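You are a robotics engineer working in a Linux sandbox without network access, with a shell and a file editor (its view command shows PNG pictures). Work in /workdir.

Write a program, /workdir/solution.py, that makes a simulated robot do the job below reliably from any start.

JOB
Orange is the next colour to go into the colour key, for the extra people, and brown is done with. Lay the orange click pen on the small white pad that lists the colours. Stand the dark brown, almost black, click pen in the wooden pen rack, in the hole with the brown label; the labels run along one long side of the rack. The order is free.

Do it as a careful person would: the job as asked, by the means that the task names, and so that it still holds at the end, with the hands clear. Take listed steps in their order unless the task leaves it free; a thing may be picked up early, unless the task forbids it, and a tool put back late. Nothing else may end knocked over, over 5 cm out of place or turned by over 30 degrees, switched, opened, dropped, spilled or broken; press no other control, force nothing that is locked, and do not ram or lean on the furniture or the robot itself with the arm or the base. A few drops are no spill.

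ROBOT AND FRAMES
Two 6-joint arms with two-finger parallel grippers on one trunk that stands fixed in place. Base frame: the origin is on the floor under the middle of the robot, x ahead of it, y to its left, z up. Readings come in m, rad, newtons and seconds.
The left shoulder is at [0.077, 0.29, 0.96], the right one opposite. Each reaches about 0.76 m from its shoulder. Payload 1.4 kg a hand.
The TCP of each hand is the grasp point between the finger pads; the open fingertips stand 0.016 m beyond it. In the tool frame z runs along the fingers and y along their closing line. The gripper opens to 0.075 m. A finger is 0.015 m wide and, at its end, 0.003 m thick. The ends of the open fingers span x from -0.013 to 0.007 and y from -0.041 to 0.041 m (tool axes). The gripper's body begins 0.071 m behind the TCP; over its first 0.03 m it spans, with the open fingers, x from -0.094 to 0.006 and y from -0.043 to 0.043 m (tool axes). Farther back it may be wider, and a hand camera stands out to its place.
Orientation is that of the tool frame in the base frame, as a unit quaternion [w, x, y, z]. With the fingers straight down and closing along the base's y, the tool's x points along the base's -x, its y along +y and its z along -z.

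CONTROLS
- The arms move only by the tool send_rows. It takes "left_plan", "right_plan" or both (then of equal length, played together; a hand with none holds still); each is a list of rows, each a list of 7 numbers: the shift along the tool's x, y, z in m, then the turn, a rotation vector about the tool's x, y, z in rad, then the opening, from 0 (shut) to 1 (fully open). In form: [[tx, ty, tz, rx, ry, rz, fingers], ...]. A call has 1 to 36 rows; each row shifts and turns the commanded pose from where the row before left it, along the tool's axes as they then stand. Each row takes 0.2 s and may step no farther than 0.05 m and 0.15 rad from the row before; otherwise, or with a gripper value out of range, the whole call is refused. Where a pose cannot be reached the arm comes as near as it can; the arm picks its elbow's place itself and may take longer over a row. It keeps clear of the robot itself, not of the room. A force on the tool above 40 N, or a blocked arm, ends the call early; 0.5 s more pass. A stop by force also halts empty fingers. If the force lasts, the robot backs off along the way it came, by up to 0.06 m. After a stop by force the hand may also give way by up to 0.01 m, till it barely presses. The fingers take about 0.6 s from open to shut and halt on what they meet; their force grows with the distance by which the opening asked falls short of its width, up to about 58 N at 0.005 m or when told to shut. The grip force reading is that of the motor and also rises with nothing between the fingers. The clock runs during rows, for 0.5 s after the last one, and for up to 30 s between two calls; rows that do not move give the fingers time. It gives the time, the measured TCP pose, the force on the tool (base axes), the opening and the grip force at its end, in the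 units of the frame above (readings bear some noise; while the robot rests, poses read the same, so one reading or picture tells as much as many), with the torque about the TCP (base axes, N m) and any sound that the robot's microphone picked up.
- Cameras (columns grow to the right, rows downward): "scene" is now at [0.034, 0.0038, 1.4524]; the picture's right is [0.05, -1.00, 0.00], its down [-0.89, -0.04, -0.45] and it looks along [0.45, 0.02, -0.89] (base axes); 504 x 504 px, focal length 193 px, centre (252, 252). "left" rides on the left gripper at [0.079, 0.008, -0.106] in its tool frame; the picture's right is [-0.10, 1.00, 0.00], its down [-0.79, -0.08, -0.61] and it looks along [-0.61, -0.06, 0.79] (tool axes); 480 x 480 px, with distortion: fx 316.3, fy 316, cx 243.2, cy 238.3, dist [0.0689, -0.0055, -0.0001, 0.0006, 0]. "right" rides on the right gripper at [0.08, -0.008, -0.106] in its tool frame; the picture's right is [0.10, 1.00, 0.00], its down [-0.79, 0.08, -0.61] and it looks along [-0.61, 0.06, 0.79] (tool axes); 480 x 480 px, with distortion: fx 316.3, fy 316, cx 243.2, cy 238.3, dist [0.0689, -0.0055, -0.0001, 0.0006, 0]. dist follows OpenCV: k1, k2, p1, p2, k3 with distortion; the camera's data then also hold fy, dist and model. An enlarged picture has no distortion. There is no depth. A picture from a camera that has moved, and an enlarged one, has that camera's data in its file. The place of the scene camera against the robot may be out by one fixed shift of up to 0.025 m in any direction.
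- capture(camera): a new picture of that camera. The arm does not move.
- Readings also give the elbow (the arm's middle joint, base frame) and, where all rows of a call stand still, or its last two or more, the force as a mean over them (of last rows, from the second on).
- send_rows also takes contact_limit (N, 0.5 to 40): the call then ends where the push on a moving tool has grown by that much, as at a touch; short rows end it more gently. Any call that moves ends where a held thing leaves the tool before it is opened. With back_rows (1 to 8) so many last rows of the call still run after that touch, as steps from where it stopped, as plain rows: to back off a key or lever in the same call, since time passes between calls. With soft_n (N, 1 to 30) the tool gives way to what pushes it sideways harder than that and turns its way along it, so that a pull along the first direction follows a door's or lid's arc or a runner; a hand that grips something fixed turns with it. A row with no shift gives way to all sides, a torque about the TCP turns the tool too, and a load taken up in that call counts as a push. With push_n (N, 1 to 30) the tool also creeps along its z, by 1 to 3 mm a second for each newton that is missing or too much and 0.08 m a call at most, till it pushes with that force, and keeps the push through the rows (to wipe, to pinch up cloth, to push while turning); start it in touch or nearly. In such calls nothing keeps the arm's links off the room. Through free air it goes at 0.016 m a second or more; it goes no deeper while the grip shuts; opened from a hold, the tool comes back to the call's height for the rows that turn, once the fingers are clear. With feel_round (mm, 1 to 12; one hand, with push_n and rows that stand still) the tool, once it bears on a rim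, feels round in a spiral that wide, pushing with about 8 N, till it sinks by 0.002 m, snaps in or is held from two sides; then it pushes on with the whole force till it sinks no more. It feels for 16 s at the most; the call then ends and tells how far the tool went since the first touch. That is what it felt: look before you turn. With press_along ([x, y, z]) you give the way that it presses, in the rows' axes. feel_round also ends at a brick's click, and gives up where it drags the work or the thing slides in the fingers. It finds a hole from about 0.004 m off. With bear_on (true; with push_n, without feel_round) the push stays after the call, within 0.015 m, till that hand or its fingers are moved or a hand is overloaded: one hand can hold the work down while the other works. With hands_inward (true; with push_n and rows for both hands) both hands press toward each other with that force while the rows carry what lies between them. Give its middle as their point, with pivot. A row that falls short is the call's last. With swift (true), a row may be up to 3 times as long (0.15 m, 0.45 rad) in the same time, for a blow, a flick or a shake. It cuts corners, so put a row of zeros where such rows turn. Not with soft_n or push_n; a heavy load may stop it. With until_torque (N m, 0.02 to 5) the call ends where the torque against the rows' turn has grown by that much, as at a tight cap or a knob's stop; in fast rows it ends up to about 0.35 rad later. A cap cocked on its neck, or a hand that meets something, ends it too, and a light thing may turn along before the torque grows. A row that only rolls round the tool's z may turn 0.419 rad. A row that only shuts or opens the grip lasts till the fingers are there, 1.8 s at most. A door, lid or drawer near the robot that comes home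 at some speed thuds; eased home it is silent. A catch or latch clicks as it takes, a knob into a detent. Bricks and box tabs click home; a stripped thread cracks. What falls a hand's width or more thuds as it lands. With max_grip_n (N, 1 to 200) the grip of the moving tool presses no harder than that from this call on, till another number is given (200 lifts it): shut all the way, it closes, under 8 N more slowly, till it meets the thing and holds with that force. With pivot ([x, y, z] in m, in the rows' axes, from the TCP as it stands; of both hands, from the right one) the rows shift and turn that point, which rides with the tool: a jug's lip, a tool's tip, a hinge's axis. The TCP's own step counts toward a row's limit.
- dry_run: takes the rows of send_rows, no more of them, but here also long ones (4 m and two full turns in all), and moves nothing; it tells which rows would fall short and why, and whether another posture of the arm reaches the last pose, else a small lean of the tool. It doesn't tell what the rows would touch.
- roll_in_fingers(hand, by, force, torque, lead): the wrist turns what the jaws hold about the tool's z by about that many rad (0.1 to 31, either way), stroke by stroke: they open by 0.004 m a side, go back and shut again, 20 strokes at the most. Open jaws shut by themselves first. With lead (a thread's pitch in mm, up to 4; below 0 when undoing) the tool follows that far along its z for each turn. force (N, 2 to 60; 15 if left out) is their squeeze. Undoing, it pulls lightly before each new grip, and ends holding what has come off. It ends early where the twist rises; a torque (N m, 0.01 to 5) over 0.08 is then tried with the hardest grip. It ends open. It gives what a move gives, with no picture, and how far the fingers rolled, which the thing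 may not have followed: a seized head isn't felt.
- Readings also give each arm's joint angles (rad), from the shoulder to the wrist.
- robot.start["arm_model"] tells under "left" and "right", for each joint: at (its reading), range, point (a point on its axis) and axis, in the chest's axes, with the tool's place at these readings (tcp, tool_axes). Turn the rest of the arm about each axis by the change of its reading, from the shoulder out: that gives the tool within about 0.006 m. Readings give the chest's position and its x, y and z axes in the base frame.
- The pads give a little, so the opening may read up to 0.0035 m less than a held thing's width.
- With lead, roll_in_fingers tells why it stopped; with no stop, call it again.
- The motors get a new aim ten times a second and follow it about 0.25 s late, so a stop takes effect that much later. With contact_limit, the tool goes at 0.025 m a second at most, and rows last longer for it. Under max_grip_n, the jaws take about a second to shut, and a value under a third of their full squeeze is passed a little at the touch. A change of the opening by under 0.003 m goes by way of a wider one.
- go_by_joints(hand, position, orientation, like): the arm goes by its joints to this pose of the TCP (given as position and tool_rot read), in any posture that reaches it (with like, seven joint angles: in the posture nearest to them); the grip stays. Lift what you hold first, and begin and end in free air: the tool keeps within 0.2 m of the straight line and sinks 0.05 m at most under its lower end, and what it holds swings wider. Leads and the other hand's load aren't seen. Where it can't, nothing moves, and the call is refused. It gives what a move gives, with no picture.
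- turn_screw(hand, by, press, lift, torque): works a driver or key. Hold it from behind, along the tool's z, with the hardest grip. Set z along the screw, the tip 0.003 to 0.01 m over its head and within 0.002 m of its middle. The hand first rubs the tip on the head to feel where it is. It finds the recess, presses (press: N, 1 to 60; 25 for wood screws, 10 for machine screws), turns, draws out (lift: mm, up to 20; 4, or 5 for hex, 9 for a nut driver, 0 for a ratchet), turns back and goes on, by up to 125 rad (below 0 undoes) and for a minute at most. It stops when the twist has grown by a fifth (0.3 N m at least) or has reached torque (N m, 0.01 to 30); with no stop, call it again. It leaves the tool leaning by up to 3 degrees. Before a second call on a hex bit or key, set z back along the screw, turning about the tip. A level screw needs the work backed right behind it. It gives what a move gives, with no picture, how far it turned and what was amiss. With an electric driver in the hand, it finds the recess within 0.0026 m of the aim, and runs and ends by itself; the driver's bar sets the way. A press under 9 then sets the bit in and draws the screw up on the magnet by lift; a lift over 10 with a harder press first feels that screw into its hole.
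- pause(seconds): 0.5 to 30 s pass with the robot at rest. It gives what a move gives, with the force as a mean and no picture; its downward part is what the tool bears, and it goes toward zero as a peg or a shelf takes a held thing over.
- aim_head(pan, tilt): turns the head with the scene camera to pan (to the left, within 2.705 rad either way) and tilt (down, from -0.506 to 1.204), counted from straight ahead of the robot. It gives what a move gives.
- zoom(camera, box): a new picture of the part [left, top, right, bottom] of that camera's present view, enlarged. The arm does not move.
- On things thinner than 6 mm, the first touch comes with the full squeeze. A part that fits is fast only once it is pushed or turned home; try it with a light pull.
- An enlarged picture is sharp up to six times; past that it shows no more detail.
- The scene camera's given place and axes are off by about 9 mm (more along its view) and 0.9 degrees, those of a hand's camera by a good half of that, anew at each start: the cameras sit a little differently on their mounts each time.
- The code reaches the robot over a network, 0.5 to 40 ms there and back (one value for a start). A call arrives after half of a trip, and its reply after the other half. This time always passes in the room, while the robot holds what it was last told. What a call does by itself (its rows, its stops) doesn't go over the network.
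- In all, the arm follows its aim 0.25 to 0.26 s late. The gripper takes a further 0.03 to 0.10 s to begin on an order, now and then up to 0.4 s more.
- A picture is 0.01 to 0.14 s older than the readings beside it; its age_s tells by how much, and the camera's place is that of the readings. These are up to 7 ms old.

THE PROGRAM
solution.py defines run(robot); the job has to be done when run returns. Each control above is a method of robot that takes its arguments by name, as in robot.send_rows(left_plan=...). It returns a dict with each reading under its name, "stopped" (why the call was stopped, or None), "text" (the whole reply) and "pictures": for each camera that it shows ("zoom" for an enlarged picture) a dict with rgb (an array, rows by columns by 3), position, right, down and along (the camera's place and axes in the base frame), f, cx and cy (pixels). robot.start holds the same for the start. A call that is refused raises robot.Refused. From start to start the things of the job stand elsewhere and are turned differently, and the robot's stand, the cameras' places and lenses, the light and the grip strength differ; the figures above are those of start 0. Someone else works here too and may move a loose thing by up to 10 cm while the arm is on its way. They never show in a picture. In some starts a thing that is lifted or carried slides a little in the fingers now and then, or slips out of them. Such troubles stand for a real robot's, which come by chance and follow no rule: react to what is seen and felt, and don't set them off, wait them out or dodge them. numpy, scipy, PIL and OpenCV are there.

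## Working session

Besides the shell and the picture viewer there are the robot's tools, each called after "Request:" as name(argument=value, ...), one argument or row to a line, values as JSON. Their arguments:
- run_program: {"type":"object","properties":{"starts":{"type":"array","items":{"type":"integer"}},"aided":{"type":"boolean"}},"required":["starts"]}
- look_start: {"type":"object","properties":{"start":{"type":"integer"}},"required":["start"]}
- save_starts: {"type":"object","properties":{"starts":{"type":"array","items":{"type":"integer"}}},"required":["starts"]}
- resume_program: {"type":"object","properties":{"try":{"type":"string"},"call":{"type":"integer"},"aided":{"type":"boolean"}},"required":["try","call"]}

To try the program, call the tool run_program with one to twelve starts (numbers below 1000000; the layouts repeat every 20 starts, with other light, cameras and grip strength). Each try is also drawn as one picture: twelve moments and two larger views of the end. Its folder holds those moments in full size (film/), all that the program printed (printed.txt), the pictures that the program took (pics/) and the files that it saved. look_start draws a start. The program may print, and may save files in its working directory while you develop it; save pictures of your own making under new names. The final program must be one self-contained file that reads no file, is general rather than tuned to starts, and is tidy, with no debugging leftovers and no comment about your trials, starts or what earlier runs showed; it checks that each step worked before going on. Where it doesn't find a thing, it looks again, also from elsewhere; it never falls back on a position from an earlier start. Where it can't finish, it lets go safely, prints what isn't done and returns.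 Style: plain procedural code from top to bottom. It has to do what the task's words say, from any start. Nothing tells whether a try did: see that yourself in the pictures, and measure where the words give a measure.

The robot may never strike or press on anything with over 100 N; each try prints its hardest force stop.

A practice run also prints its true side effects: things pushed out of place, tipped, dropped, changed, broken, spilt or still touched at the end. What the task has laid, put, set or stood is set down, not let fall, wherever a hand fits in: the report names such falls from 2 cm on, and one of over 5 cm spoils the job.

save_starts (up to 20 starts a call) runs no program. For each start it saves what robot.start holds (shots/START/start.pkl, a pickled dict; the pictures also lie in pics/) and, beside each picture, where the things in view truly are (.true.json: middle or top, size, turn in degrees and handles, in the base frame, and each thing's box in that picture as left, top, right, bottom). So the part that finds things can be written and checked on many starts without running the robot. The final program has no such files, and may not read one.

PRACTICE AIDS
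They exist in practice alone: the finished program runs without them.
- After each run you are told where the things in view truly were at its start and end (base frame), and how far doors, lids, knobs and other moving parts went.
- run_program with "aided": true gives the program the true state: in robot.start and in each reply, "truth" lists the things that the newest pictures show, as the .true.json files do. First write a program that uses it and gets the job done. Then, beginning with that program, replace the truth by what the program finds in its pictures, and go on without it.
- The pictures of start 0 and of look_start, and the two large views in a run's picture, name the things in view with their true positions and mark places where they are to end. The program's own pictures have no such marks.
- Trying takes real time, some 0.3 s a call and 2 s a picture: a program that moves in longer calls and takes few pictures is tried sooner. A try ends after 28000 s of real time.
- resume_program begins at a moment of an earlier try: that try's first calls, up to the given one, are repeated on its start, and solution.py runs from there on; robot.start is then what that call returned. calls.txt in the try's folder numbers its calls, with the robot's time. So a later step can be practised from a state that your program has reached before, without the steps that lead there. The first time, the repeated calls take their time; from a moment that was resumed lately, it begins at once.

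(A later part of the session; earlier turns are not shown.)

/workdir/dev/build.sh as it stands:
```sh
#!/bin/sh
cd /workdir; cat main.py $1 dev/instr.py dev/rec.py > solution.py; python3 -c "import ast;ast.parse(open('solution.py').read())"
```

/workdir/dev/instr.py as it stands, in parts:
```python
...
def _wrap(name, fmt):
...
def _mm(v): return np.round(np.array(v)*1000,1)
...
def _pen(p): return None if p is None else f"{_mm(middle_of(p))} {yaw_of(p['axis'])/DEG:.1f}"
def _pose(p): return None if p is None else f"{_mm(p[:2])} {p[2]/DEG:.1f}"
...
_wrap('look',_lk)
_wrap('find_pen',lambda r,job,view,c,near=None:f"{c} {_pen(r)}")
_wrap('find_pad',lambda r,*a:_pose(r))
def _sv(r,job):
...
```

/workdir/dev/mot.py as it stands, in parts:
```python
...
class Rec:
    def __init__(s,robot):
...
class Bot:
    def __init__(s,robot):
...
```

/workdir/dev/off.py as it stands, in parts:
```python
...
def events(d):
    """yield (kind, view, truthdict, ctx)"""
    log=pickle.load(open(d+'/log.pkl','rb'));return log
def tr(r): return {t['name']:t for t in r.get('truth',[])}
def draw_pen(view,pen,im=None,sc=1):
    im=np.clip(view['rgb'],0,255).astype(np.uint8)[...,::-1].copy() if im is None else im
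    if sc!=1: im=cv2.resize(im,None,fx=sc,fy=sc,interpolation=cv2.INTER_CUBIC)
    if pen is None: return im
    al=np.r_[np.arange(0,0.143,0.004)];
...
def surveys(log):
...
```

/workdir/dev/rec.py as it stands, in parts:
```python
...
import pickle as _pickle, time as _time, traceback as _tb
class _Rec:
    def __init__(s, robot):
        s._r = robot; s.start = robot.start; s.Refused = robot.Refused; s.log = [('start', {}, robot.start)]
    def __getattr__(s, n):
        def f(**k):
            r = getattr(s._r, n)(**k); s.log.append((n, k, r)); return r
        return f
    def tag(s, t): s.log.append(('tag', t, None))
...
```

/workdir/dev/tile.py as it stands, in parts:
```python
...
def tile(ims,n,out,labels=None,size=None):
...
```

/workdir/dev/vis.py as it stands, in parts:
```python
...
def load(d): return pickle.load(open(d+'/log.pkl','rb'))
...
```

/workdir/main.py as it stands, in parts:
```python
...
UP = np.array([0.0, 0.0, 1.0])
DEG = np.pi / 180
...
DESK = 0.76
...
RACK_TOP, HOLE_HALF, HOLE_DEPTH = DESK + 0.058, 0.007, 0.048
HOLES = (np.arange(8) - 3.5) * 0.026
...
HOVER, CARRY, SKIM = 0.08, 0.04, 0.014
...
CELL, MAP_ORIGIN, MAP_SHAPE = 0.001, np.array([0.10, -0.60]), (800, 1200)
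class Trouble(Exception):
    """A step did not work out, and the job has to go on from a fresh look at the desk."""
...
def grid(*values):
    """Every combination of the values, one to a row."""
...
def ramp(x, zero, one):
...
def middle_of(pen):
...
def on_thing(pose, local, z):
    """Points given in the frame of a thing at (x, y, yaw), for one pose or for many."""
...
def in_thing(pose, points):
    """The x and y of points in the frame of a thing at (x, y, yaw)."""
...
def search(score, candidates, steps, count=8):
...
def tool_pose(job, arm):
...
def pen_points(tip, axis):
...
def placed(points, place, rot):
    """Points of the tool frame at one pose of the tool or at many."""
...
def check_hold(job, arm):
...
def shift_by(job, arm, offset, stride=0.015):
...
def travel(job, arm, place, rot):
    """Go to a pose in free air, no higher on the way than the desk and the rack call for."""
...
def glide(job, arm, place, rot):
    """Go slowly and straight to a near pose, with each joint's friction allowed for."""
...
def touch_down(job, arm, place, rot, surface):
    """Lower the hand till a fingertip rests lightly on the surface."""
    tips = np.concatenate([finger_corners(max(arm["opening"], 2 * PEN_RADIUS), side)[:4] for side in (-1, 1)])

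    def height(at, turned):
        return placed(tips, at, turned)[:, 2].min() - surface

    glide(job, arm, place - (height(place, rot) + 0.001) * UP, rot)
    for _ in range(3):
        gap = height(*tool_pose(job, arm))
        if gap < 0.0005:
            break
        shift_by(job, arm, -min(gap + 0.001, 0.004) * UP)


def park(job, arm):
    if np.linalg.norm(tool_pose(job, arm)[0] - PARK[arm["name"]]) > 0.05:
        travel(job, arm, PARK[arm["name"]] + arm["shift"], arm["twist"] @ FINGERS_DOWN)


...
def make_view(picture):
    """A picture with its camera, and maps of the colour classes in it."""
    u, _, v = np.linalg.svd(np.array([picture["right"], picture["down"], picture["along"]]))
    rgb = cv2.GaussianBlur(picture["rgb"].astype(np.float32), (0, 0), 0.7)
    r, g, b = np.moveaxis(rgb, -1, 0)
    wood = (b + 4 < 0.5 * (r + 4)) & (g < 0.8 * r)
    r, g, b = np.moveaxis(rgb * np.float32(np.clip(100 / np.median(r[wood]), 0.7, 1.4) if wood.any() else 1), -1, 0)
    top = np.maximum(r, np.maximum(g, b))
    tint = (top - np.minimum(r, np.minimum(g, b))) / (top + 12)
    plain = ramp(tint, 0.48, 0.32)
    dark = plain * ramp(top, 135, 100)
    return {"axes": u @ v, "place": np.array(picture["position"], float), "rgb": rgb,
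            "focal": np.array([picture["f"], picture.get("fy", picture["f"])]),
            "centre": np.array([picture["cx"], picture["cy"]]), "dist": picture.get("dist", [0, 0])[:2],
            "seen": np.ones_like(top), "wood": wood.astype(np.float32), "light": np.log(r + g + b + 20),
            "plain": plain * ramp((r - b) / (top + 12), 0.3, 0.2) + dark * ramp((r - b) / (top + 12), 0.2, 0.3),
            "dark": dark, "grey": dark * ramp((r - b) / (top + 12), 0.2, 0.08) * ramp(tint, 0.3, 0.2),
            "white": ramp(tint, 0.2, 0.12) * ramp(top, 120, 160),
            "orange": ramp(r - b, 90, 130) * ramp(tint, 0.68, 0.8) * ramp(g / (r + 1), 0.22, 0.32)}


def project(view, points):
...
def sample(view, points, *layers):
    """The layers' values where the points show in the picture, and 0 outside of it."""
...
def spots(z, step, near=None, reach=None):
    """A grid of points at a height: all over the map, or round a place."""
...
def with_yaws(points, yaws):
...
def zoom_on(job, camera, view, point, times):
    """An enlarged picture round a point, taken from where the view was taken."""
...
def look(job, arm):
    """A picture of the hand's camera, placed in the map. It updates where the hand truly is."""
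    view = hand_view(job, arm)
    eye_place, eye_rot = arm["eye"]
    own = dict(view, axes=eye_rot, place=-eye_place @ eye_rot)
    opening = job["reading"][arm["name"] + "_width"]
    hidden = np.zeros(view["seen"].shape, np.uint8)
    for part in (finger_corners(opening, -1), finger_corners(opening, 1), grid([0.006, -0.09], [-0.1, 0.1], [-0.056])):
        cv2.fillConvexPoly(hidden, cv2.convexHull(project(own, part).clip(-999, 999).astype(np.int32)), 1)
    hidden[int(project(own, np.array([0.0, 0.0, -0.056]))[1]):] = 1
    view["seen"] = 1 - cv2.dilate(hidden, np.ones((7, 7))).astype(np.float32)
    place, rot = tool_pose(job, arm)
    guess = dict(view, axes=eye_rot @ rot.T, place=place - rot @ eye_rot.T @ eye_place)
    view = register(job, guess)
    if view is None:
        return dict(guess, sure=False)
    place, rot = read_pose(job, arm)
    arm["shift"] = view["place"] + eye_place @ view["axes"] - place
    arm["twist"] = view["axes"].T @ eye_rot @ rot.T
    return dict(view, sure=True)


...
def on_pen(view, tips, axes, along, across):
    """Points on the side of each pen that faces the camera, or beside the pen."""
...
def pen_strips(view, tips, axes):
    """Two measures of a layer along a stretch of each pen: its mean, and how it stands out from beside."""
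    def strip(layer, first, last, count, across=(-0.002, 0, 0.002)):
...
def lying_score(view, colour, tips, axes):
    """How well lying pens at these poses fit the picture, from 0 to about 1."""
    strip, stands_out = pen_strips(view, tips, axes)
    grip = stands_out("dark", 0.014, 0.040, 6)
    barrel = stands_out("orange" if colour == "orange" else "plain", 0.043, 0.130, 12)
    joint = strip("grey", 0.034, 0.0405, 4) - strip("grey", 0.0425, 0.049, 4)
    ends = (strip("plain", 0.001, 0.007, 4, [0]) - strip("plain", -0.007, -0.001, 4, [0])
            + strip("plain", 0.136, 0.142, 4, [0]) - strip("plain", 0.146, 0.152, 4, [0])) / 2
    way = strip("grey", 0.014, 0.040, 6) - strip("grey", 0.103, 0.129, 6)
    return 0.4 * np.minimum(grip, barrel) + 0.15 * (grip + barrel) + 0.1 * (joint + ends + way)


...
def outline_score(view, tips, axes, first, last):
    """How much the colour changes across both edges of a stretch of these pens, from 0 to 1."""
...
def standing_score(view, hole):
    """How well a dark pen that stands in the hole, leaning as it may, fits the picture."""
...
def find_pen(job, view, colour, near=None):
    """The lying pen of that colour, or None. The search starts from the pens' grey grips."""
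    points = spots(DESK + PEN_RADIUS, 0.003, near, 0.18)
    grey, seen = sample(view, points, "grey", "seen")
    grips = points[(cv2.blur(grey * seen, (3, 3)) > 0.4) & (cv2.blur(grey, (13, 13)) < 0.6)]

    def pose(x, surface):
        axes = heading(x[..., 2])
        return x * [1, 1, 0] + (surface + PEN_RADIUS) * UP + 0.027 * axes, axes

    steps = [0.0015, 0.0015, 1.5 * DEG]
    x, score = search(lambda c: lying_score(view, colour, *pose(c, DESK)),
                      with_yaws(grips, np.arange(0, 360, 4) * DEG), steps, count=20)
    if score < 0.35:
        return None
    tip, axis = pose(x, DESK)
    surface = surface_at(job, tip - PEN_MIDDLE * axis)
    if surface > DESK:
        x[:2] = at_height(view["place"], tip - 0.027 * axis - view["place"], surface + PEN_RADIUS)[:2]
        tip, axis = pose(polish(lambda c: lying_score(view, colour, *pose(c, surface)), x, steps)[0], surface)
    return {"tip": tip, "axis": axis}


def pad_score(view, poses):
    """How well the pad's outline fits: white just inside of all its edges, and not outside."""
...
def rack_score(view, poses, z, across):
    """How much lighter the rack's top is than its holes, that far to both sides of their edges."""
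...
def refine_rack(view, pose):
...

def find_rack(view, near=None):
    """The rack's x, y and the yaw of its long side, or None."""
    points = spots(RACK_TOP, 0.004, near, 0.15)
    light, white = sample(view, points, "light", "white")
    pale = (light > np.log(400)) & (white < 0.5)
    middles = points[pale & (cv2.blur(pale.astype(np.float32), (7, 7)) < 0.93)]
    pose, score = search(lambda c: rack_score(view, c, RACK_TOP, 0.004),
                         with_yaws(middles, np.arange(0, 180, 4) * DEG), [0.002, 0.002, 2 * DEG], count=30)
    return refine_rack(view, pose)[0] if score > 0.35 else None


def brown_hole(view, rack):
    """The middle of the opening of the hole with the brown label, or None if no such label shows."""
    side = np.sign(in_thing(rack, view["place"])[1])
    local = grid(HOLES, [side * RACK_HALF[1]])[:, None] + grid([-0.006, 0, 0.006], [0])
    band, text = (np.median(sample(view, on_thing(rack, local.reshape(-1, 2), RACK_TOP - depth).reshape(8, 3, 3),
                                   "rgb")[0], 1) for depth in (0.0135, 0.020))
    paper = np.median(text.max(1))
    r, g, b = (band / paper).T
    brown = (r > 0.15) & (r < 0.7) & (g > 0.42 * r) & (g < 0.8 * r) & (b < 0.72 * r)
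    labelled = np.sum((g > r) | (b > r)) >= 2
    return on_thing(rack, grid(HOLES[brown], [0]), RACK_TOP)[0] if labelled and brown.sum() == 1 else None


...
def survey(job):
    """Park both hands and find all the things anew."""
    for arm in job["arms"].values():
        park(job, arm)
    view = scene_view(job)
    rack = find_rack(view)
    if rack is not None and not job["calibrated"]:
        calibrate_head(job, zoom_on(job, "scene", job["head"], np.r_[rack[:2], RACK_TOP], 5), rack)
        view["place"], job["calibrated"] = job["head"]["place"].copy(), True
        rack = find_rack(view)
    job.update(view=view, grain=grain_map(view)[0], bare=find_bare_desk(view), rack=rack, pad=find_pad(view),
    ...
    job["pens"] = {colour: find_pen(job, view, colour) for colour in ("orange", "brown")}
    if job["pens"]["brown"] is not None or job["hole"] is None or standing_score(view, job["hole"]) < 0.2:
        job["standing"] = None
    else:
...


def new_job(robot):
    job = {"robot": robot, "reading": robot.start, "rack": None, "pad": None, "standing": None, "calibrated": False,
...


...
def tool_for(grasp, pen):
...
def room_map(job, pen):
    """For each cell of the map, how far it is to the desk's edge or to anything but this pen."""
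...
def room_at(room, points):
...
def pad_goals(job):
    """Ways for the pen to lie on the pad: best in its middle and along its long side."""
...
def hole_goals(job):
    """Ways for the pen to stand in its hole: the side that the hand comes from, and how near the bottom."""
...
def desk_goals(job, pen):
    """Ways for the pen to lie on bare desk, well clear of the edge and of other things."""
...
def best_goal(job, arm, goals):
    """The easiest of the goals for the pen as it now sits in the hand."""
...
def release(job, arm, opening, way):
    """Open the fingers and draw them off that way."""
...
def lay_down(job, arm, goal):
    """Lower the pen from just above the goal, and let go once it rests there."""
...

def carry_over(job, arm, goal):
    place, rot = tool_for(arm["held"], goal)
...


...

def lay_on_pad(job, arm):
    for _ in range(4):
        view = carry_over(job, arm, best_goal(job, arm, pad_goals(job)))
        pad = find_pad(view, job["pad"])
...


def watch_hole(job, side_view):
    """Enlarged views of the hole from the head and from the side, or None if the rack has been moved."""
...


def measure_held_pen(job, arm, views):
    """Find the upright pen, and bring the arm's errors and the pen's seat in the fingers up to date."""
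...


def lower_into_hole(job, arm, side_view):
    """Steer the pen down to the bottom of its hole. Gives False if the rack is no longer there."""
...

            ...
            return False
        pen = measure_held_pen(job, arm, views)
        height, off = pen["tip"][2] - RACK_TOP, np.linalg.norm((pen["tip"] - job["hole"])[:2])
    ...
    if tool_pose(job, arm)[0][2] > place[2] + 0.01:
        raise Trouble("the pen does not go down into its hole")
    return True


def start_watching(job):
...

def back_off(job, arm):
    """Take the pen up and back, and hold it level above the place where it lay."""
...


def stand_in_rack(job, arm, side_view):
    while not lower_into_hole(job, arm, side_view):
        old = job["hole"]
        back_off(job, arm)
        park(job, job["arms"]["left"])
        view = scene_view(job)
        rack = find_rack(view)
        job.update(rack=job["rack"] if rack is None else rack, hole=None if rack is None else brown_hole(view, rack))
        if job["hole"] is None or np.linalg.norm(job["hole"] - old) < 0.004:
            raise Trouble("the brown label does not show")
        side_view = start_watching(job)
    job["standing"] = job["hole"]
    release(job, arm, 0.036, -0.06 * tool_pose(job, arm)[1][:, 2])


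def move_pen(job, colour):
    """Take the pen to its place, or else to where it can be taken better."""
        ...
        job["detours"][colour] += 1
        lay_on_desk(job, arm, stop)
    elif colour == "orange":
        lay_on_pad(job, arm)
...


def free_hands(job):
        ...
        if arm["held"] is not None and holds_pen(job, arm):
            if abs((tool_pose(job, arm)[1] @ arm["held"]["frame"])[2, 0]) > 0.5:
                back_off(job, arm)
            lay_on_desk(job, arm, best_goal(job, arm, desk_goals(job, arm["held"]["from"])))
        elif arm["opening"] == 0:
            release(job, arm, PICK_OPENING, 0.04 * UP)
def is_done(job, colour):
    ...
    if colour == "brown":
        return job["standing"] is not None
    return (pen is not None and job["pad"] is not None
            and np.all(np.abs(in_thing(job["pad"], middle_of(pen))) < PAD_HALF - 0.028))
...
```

View /workdir/runs/010_start3/film.png

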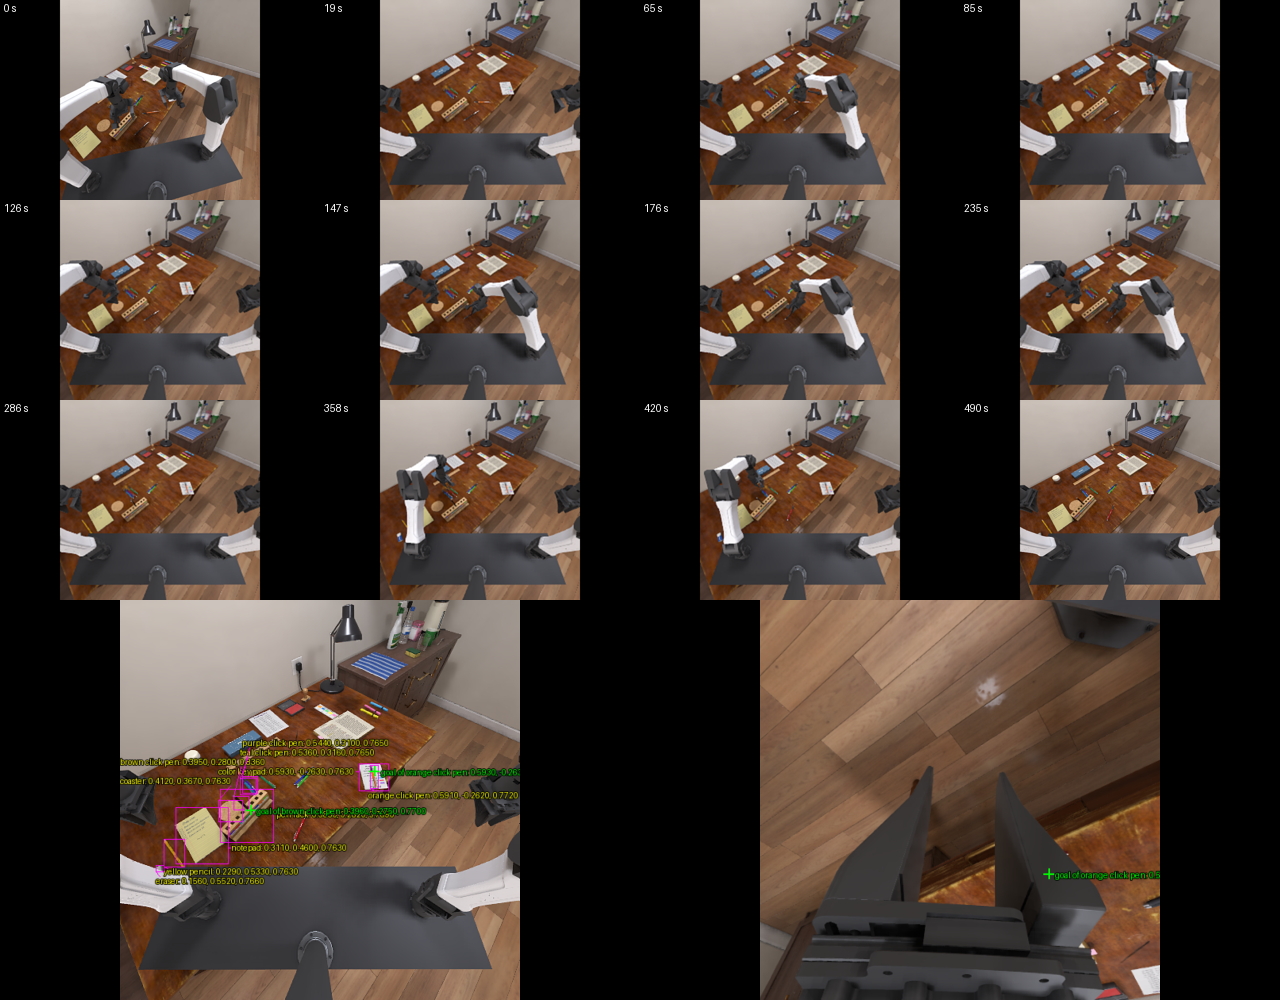

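```bash
cd /workdir; grep -v "find_pad\|find_pen orange" runs/010_start1/trace.txt | sed -n '5,62p' | cut -c1-170; grep -n "^def \|^class " main.py | awk -F'[ (]' '{print $2}' | sort | uniq -d; sed -n 54,72p runs/010_start3/calls.txt | tr '\n' ';'
```

```text
19 plan_move orange right f-1 lean-25 s105 deep0.0 roll7 
21 look right sure=True shift[19.9  1.9 -2.9] twist[2.7 0.2 0. ] at[509.9 -49.  856.5]
24 settle miss[-0.  -0.4 -0.7] [-0.1  0.1  0. ]
25 look right sure=True shift[19.2  1.9 -4. ] twist[ 2.6  0.4 -0.1] at[488.6 -50.2 787.8]
26 glide miss[-1.3  0.1 -0.5] F[-0.5, 0.1, 3.8]
26 touch_down miss[-1.3  0.1  1.7] F[-0.5, 0.1, 3.8]
27 set_grip 0 w0.0086 f37.0 at[487.8 -49.8 776.8]
28 take_pen f-1 lean-25 s106 deep1.4
30 look right sure=True shift[20.2  2.3  0.3] twist[ 2.9 -0.8  1. ] at[ 633.8 -243.6  831.8]
32 look right sure=True shift[20.2  2.1 -0.4] twist[ 2.9 -0.8  1. ] at[ 632.4 -244.4  802.9]
33 glide miss[-0.6  1.3 -0.3] F[-0.1, 0.8, 2.2]
33 touch_down miss[-0.6  1.3 -0.5] F[-0.1, 0.8, 2.2]
34 set_grip 0.022 w0.0218 f0.1 at[ 632.2 -243.   784.1]
42 find_pen brown [466.4  33.2 765. ] -150.7
42 survey rack [389.  187.1] 135.0 hole [0.3982 0.1779 0.818 ]
42 plan_move brown left f+1 lean-10 s70 deep0.0 roll0 via [416.4 -16.8 765. ] 120.0
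44 look left sure=True shift[20.3  3.8 -1.4] twist[ 1.1 -0.  -4.5] at[485.4  37.9 859.9]
44 find_pen brown [464.7  33.  765. ] -150.3
47 settle miss[ 0.6 -0.2 -0.3] [ 0.1 -0.   0.1]
48 look left sure=True shift[19.3  2.8 -2.1] twist[ 0.9 -0.  -4.7] at[463.8  31.6 789.4]
48 find_pen brown [464.3  33.  765. ] -150.4
49 glide miss[-1.8  0.9  0.3] F[0.7, -2.5, 2.9]
49 touch_down miss[-1.8  0.9 -0.5] F[0.7, -2.5, 2.9]
50 set_grip 0 w0.0088 f28.2 at[463.6  32.1 775.7]
51 take_pen f+1 lean-10 s69 deep-0.7
53 look left sure=True shift[25.   2.3 -2.4] twist[ 1.2 -1.  -4.3] at[422.7 -13.1 810.1]
55 look left sure=True shift[25.7  2.2 -1.8] twist[ 1.3 -1.2 -4.4] at[420.4 -17.5 797.2]
56 glide miss[ 0.7 -0.   0.6] F[-6.8, 6.8, 2.0]
56 touch_down miss[ 0.7 -0.   0.5] F[-6.8, 6.8, 2.0]
57 set_grip 0.022 w0.0215 f0.0 at[417.8 -15.6 776.4]
65 find_pen brown [418.3 -17.9 765. ] 121.2
65 survey rack [389.1 187.1] 135.0 hole [0.3983 0.1779 0.818 ]
65 plan_move brown right f+1 lean20 s80 deep0.0 roll0 
67 look left sure=True shift[24.9  2.4  0.7] twist[ 1.3 -2.1 -3.9] at[380.5 259.9 969.5]
69 look right sure=True shift[21.6  2.   0.7] twist[ 2.7 -0.7 -0.6] at[428.8 -35.4 861.9]
69 find_pen brown [417.4 -18.5 765. ] 119.5
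72 settle miss[-0.7  0.3  0.1] [-0.1  0.4  0.1]
73 look right sure=True shift[22.1  1.6  1.2] twist[ 2.5 -0.7 -0.7] at[424.8 -32.  790.3]
73 find_pen brown [418.2 -17.7 765. ] 121.2
74 glide miss[3.3 1.7 2.5] F[-4.0, -1.4, 1.5]
75 touch_down miss[3.7 1.9 0.8] F[-4.7, -2.3, 1.7]
76 set_grip 0 w0.0092 f28.2 at[429.9 -28.5 776.4]
77 take_pen f+1 lean20 s80 deep0.6
83 measure_held_pen tip[-4.7 -9.3 25.6] tilt[-0.5 -3. ] err[-0.2  0.1 -0.5] g[0.78, 0.7] f+1 lean18 s84 deep-0.0 shift[17.4 -1.5  1.4]
84 settle miss[ 0.1 -0.4 -0.1] [-0.   0.   0.1]
86 measure_held_pen tip[-2.5 -0.3  8.5] tilt[-0.5  0.2] err[ 0.  -0.6 -0.5] g[0.72, 0.71] f+1 lean18 s83 deep-0.0 shift[15.5 -1.7  1.4]
88 settle miss[0.6 0.1 0.1] [ 0.1 -0.1  0. ]
90 measure_held_pen tip[1.5 0.5 8.3] tilt[0.4 0.8] err[-0.  -0.4  0.3] g[0.75, 0.7] f+1 lean19 s83 deep-0.0 shift[15.7 -2.5  1.4]
91 glide miss[-1.3 -0.7 -1. ] F[0.6, 0.2, 1.3]
93 measure_held_pen tip[  0.   -2.3 -13.7] tilt[ 0.1 -1.5] err[-0.1  0.5  0.3] g[0.72, 0.65] f+1 lean17 s83 deep0.0 shift[16.8 -1.9  1.4]
94 glide miss[ 0.1 -1.2 -0.4] F[-1.2, -0.8, 2.6]
95 set_grip 0.036 w0.0362 f0.0 at[397.1 166.2 857.4]
105 find_pen brown [549.1 284.2 765. ] 46.4
105 survey rack [389.1 187.1] 135.0 hole [0.3983 0.1779 0.818 ]
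105 plan_move brown left f-1 lean-5 s70 deep0.0 roll0 via [349.1  84.2 765. ] -40.0
107 look left sure=True shift[19.1  4.4 -1.2] twist[ 0.5  0.  -4.6] at[540.8 282.5 857.8]
107 find_pen brown [549.3 283.4 765. ] 47.4
111 settle miss[-1.7  0.7 -2.4] [-0.   0.3 -0.1]
54 146.9 s send_rows;55 146.9 s zoom;56 147.1 s zoom;57 154.9 s send_rows;58 156.0 s send_rows;59 156.0 s zoom;60 157.8 s send_rows;61 165.6 s send_rows;62 166.7 s send_rows;63 170.3 s send_rows;64 170.3 s zoom;65 170.3 s zoom;66 170.4 s zoom;67 170.4 s zoom;68 170.4 s zoom;69 170.5 s zoom;70 176.0 s send_rows;71 176.0 s capture;72 178.7 s send_rows;
```

```bash
cd /workdir
python3 - <<'E'
s=open('dev/rec.py').read()
s=s.replace("s.log.append((n, k, r)); return r","s.log.append((n, k, _slim(r))); return r")
s=s.replace("class _Rec:","""def _slim(r):
    if not r.get('pictures'): return r
    return dict(r, pictures={c: dict(p, rgb=cv2.imencode('.jpg', p['rgb'][..., ::-1], [cv2.IMWRITE_JPEG_QUALITY, 98, cv2.IMWRITE_JPEG_SAMPLING_FACTOR, cv2.IMWRITE_JPEG_SAMPLING_FACTOR_444])[1]) for c, p in r['pictures'].items()})
class _Rec:""")
open('dev/rec.py','w').write(s)
s=open('dev/off.py').read()
s=s.replace("log=pickle.load(open(d+'/log.pkl','rb'));return log","""log=pickle.load(open(d+'/log.pkl','rb'))
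    for n,k,r in log:
        if n!='tag':
            for p in (r.get('pictures') or {}).values():
                if p['rgb'].ndim<3: p['rgb']=cv2.imdecode(p['rgb'],1)[...,::-1].copy()
    return log""")
open('dev/off.py','w').write(s)
E
cat > dev/t2.py <<'E'
from off import *
log=events('runs/009_start3')
i,v,T,k=list(surveys(log))[1]
true=k[6]['brown']
def parts(v,pen):
    st,so=pen_strips(v,pen['tip'][None],pen['axis'][None])
    rgb=sample(v,on_pen(v,pen['tip'][None],pen['axis'][None],*grid(np.linspace(0.045,0.088,8),[-0.002,0,0.002]).T),'rgb')[0][0]
    return lying_score(v,'brown',pen['tip'][None],pen['axis'][None]),so('dark',0.014,0.04,6),so('plain',0.043,0.13,12),np.median(rgb,0),outline_score(v,pen['tip'][None],pen['axis'][None],0.004,0.13)
print(parts(v,true))
w=dict(v,seen=v['seen'].copy(),grey=v['grey'].copy())
for p in project(v,pen_points(true['tip'],true['axis'])): cv2.circle(w['grey'],tuple(int(c) for c in p),20,0,-1)
f=find_pen({'pad':k[5]},w,'brown');print(f,parts(v,f))
ims=[]
for pen in(true,f):
    c=project(v,middle_of(pen)).astype(int);sl=np.s_[c[1]-90:c[1]+90,c[0]-90:c[0]+90]
    ims+=[cv2.resize(x[sl],None,fx=2,fy=2) for x in(draw_pen(v,pen),(v['plain']*255).astype(np.uint8),(v['dark']*255).astype(np.uint8))]
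tile(ims,3,'dev/t.png')
E
python3 dev/t2.py
```

```text
(array([0.7547], dtype=float32), array([0.973], dtype=float32), array([0.6565], dtype=float32), array([67.0879, 52.9616, 52.09  ], dtype=float32), array([0.5791], dtype=float32))
{'tip': array([0.5742, 0.3414, 0.765 ]), 'axis': array([0.6772, 0.7358, 0.    ])} (array([0.5021], dtype=float32), array([0.5725], dtype=float32), array([0.2789], dtype=float32), array([ 32.3311, 119.2707, 166.6931], dtype=float32), array([0.7462], dtype=float32))
```

```bash
cd /workdir; python3 - <<'E'
s=open('main.py').read()
def rep(a,b):
    global s
    assert s.count(a)==1,(s.count(a),a)
    s=s.replace(a,b)
def between(a,b,new):
    global s
    i=s.index(a);j=s.index(b,i);s=s[:i]+new+s[j:]
rep('''            "white": ramp(tint, 0.2, 0.12) * ramp(top, 120, 160),
''','''            "white": ramp(tint, 0.2, 0.12) * ramp(top, 120, 160), "pale": ramp(r, 130, 150) * ramp(b, 55, 75),
            "gaudy": np.maximum(ramp(np.maximum(g, b) - r, 10, 28), ramp(r - 2.5 * g, 10, 40)),
''')
rep('''    return 0.4 * np.minimum(grip, barrel) + 0.15 * (grip + barrel) + 0.1 * (joint + ends + way)
''','''    other = strip("gaudy", 0.045, 0.130, 12, [-0.004, -0.002, 0, 0.002, 0.004])
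    return 0.5 * np.minimum(grip, barrel) + 0.1 * (grip + barrel + joint + ends + way) - other
''')
rep('''    if score < 0.35:
        return None
    tip, axis = pose(x, DESK)''','''    if score < 0.4:
        return None
    tip, axis = pose(x, DESK)''')
between("def find_rack(view","def brown_hole",'''def find_rack(view):
    """The rack's x, y and the yaw of its long side, or None."""
    points = spots(RACK_TOP, 0.004)
    pale, white = sample(view, points, "pale", "white")
    wooden = (pale > 0.5) & (white < 0.5)
    middles = points[wooden & (cv2.blur(wooden.astype(np.float32), (7, 7)) < 0.93)]
    pose, score = search(lambda c: rack_score(view, c, RACK_TOP, 0.004),
                         with_yaws(middles, np.arange(0, 180, 4) * DEG), [0.002, 0.002, 2 * DEG], count=30)
    if score < 0.3:
        return None
    shifts = on_thing(pose, grid(HOLES[2:7] - HOLES[4], [0]), pose[2])
    return max((refine_rack(view, shifted) for shifted in shifts), key=lambda r: r[1])[0]


''')
between("    glide(job, arm, place - (height","def park(",'''    glide(job, arm, place - (height(place, rot) + 0.001) * UP, rot)
    if height(*tool_pose(job, arm)) > 0.006:
        shift_by(job, arm, CARRY * UP)
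        raise Trouble("something is in the fingers' way")
    if height(*tool_pose(job, arm)) > 0.0008:
        shift_by(job, arm, -min(height(*tool_pose(job, arm)) + 0.0005, 0.003) * UP)


''')
between('''    if job["pens"]["brown"] is not None or job["hole"]''',"def new_job",'''    job["stands"] = job["hole"] is not None and standing_score(view, job["hole"]) > 0.2
    if job["stands"]:
        job["standing"] = job["hole"]
    elif job["pens"]["brown"] is not None:
        job["standing"] = None


''')
rep('''        return job["standing"] is not None
''','''        return job["stands"] and pen is None
''')
between("def carry_over(","def lay_on_pad(",'''def carry_over(job, arm, goal, height):
    place, rot = tool_for(arm["held"], goal)
    travel(job, arm, place + height * UP, rot)
    check_hold(job, arm)
    return look(job, arm)


def lay_on_desk(job, arm, goal, height):
    """Lay the pen down at the goal, unless the rack or the pad has come to be there."""
    pale, seen = sample(carry_over(job, arm, goal, height), spots(DESK, CELL), "pale", "seen")
    job["bare"] &= cv2.morphologyEx((pale * seen > 0.5).astype(np.uint8), cv2.MORPH_OPEN, np.ones((15, 15))) == 0
    if room_at(room_map(job, arm["held"]["from"]), pen_points(goal["tip"], goal["frame"][:, 0])).min() < 0.016:
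        raise Trouble("the place on the desk is no longer free")
    lay_down(job, arm, goal)


''')
rep("carry_over(job, arm, best_goal(job, arm, pad_goals(job)))","carry_over(job, arm, best_goal(job, arm, pad_goals(job)), CARRY)")
between("def watch_hole(","def measure_held_pen(",'''def watch_from_side(job, side_view):
    """An enlarged view of the hole from the left hand, lined up on the rack."""
    view = zoom_on(job, "left", side_view, job["hole"] + 0.03 * UP, 2)
    rack, score = refine_rack(view, job["rack"])
    error = on_thing(rack, in_thing(job["rack"], job["hole"][None]), RACK_TOP)[0] - job["hole"]
    if score < 0.2 or np.linalg.norm(error) > 0.012:
        raise Trouble("the rack is not where it was")
    return dict(view, place=view["place"] - error)


def watch_from_head(job):
    """An enlarged view of the hole from the head. It makes sure of the label and follows the rack."""
    view = zoom_on(job, "scene", job["head"], job["hole"] + 0.02 * UP, 6)
    rack, score = refine_rack(view, job["rack"])
    hole = brown_hole(view, rack)
    if score < 0.3 or hole is None or np.linalg.norm(hole - job["hole"]) > 0.012:
        raise Trouble("the brown label is not where it was")
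    job.update(rack=rack, hole=hole)
    return view


''')
between("def lower_into_hole(","        pen = measure_held_pen",'''def stand_in_rack(job, arm, side_view):
    """Turn the pen upright, steer it down to the bottom of its hole, and let go."""
    def pose(height):
        return tool_for(arm["held"], dict(goal, tip=job["hole"] + height * UP))

    goal = best_goal(job, arm, hole_goals(job))
    watch_from_side(job, side_view)
    travel(job, arm, *pose(0.04))
    for attempt in range(10):
        check_hold(job, arm)
        views = watch_from_head(job), watch_from_side(job, side_view)
''')
rep('''        raise Trouble("the pen does not go down into its hole")
    return True
''','''        raise Trouble("the pen does not go down into its hole")
    job["standing"] = job["hole"]
    release(job, arm, 0.036, -0.06 * rot[:, 2])
''')
between("def back_off(","def move_pen(",'')
rep("        lay_on_desk(job, arm, stop)\n","        lay_on_desk(job, arm, stop, CARRY)\n")
between('''            if abs((tool_pose(job, arm)[1] @ arm["held"]''','''        elif arm["opening"] == 0:''','''            place, rot = tool_pose(job, arm)
            lowest = placed(pen_points(arm["held"]["tip"], arm["held"]["frame"][:, 0]), place, rot)[:, 2].min()
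            shift_by(job, arm, max(RACK_TOP + 0.025 - lowest, 0) * UP)
            lay_on_desk(job, arm, best_goal(job, arm, desk_goals(job, arm["held"]["from"])), HOVER)
''')
open('main.py','w').write(s)
E
python3 - <<'E'
s=open('/workdir/dev/instr.py').read()
s=s.replace('''f"{c} {_pen(r)}")''','''f"{c} {_pen(r)} {'' if r is None else round(float(lying_score(view,c,r['tip'][None],r['axis'][None])[0]),2)}")''')
s=s.replace('''_wrap('find_pad',lambda r,*a:_pose(r))''','''_wrap('find_pad',lambda r,v,*a:f"{_pose(r)} {'' if r is None else round(float(pad_score(v,r[None])[0]),2)}")''')
s+='''_wrap('watch_from_side',lambda r,job,sv:f"{refine_rack(r,job['rack'])[1]:.2f} {_mm(r['place']-sv['place'])}")
_wrap('watch_from_head',lambda r,job:f"{refine_rack(r,job['rack'])[1]:.2f} {_mm(job['hole'])}")
_print=print
def _tinit(s,*a):
    Exception.__init__(s,*a);T('TROUBLE',*a)
Trouble.__init__=_tinit
'''
open('/workdir/dev/instr.py','w').write(s)
E
cat > dev/t2.py <<'E'
from off import *
log=events('runs/009_start3')
for i,v,T,k in surveys(log):
    t=time.time();r=find_rack(v);print(r,k[3],time.time()-t,standing_score(v,k[4]),[round(float(standing_score(v,h)),2) for h in on_thing(r,grid(HOLES,[0]),RACK_TOP)])
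    for c in('orange','brown'):
        true=find_pen({'pad':k[5]},v,c);print(c,lying_score(v,c,true['tip'][None],true['axis'][None]))
        w=dict(v,grey=v['grey'].copy())
        for p in project(v,pen_points(true['tip'],true['axis'])): cv2.circle(w['grey'],tuple(int(c) for c in p),20,0,-1)
        o=main.search;res=[]
        main.search=lambda *a,**k:(res.append(o(*a,**k)),res[-1])[1]
        find_pen({'pad':k[5]},w,c);main.search=o;print('  false',res)
E
python3 dev/t2.py
```

```text
[0.3679 0.1956 2.3555] [0.3679 0.1956 2.3555] 4.456686735153198 0.27501407 [0.28, 0.24, 0.23, 0.28, 0.28, 0.28, 0.27, 0.27]
orange [0.6552]
  false [(array([0.2931, 0.1015, 2.1888]), np.float32(0.34989706))]
brown [0.7514]
  false [(array([0.4435, 0.0293, 1.5343]), np.float32(0.47180578))]
[0.3679 0.1956 2.3555] [0.3679 0.1956 2.3555] 4.962929964065552 0.2759958 [0.27, 0.24, 0.23, 0.28, 0.28, 0.28, 0.27, 0.27]
orange [0.5634]
  false [(array([0.1689, 0.476 , 4.005 ]), np.float32(0.38611642))]
brown [0.7498]
  false [(array([ 0.6304, -0.2445, -0.018 ]), np.float32(0.4388723))]
```

```bash
cd /workdir; cat > dev/ed.py <<'E'
class Ed:
    def __init__(s,f='/workdir/main.py'): s.f=f;s.s=open(f).read()
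    def rep(s,a,b):
        assert s.s.count(a)==1,(s.s.count(a),a); s.s=s.s.replace(a,b)
    def between(s,a,b,new):
        assert s.s.count(a)==1,(s.s.count(a),a)
        i=s.s.index(a);j=s.s.index(b,i);s.s=s.s[:i]+new+s.s[j:]
    def save(s):
        import ast;ast.parse(s.s);open(s.f,'w').write(s.s)
E
PYTHONPATH=dev python3 - <<'E'
from ed import Ed
e=Ed()
e.between('''    other = strip("gaudy"''',"def grip_score",'''    other = sum(strip(layer, 0.045, 0.130, 12, [-0.004, -0.002, 0, 0.002, 0.004])
                for layer in (["gaudy"] if colour == "orange" else ["gaudy", "orange"]))
    both = np.minimum(grip, barrel)
    return 0.5 * both + 0.1 * (grip + barrel + joint + ends + way) * ramp(both, 0, 0.3) - other


''')
e.rep('''            "orange": ramp(r - b, 90, 130) * ramp(tint, 0.68, 0.8) * ramp(g / (r + 1), 0.22, 0.32)}''',
'''            "orange": ramp(r - b, 90, 130) * ramp(tint, 0.68, 0.8) * ramp(np.abs(g / (r + 1) - 0.47), 0.25, 0.15)}''')
e.rep("    if score < 0.4:\n        return None\n    tip","    if score < 0.33:\n        return None\n    tip")
e.save()
E
python3 dev/t2.py; dev/build.sh
```

```text
[0.3679 0.1956 2.3555] [0.3679 0.1956 2.3555] 5.467889785766602 0.27501407 [0.28, 0.24, 0.23, 0.28, 0.28, 0.28, 0.27, 0.27]
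orange [0.6552]
  false [(array([0.5555, 0.3158, 6.1708]), np.float32(0.07864105))]
brown [0.7514]
  false [(array([0.1765, 0.4863, 1.5817]), np.float32(0.39626092))]
[0.3679 0.1956 2.3555] [0.3679 0.1956 2.3555] 5.250393629074097 0.2759958 [0.27, 0.24, 0.23, 0.28, 0.28, 0.28, 0.27, 0.27]
orange [0.5634]
  false [(array([0.5598, 0.318 , 6.2057]), np.float32(0.08100745))]
brown [0.7498]
  false [(array([ 0.178 , -0.46  ,  4.7217]), np.float32(0.3963274))]
```

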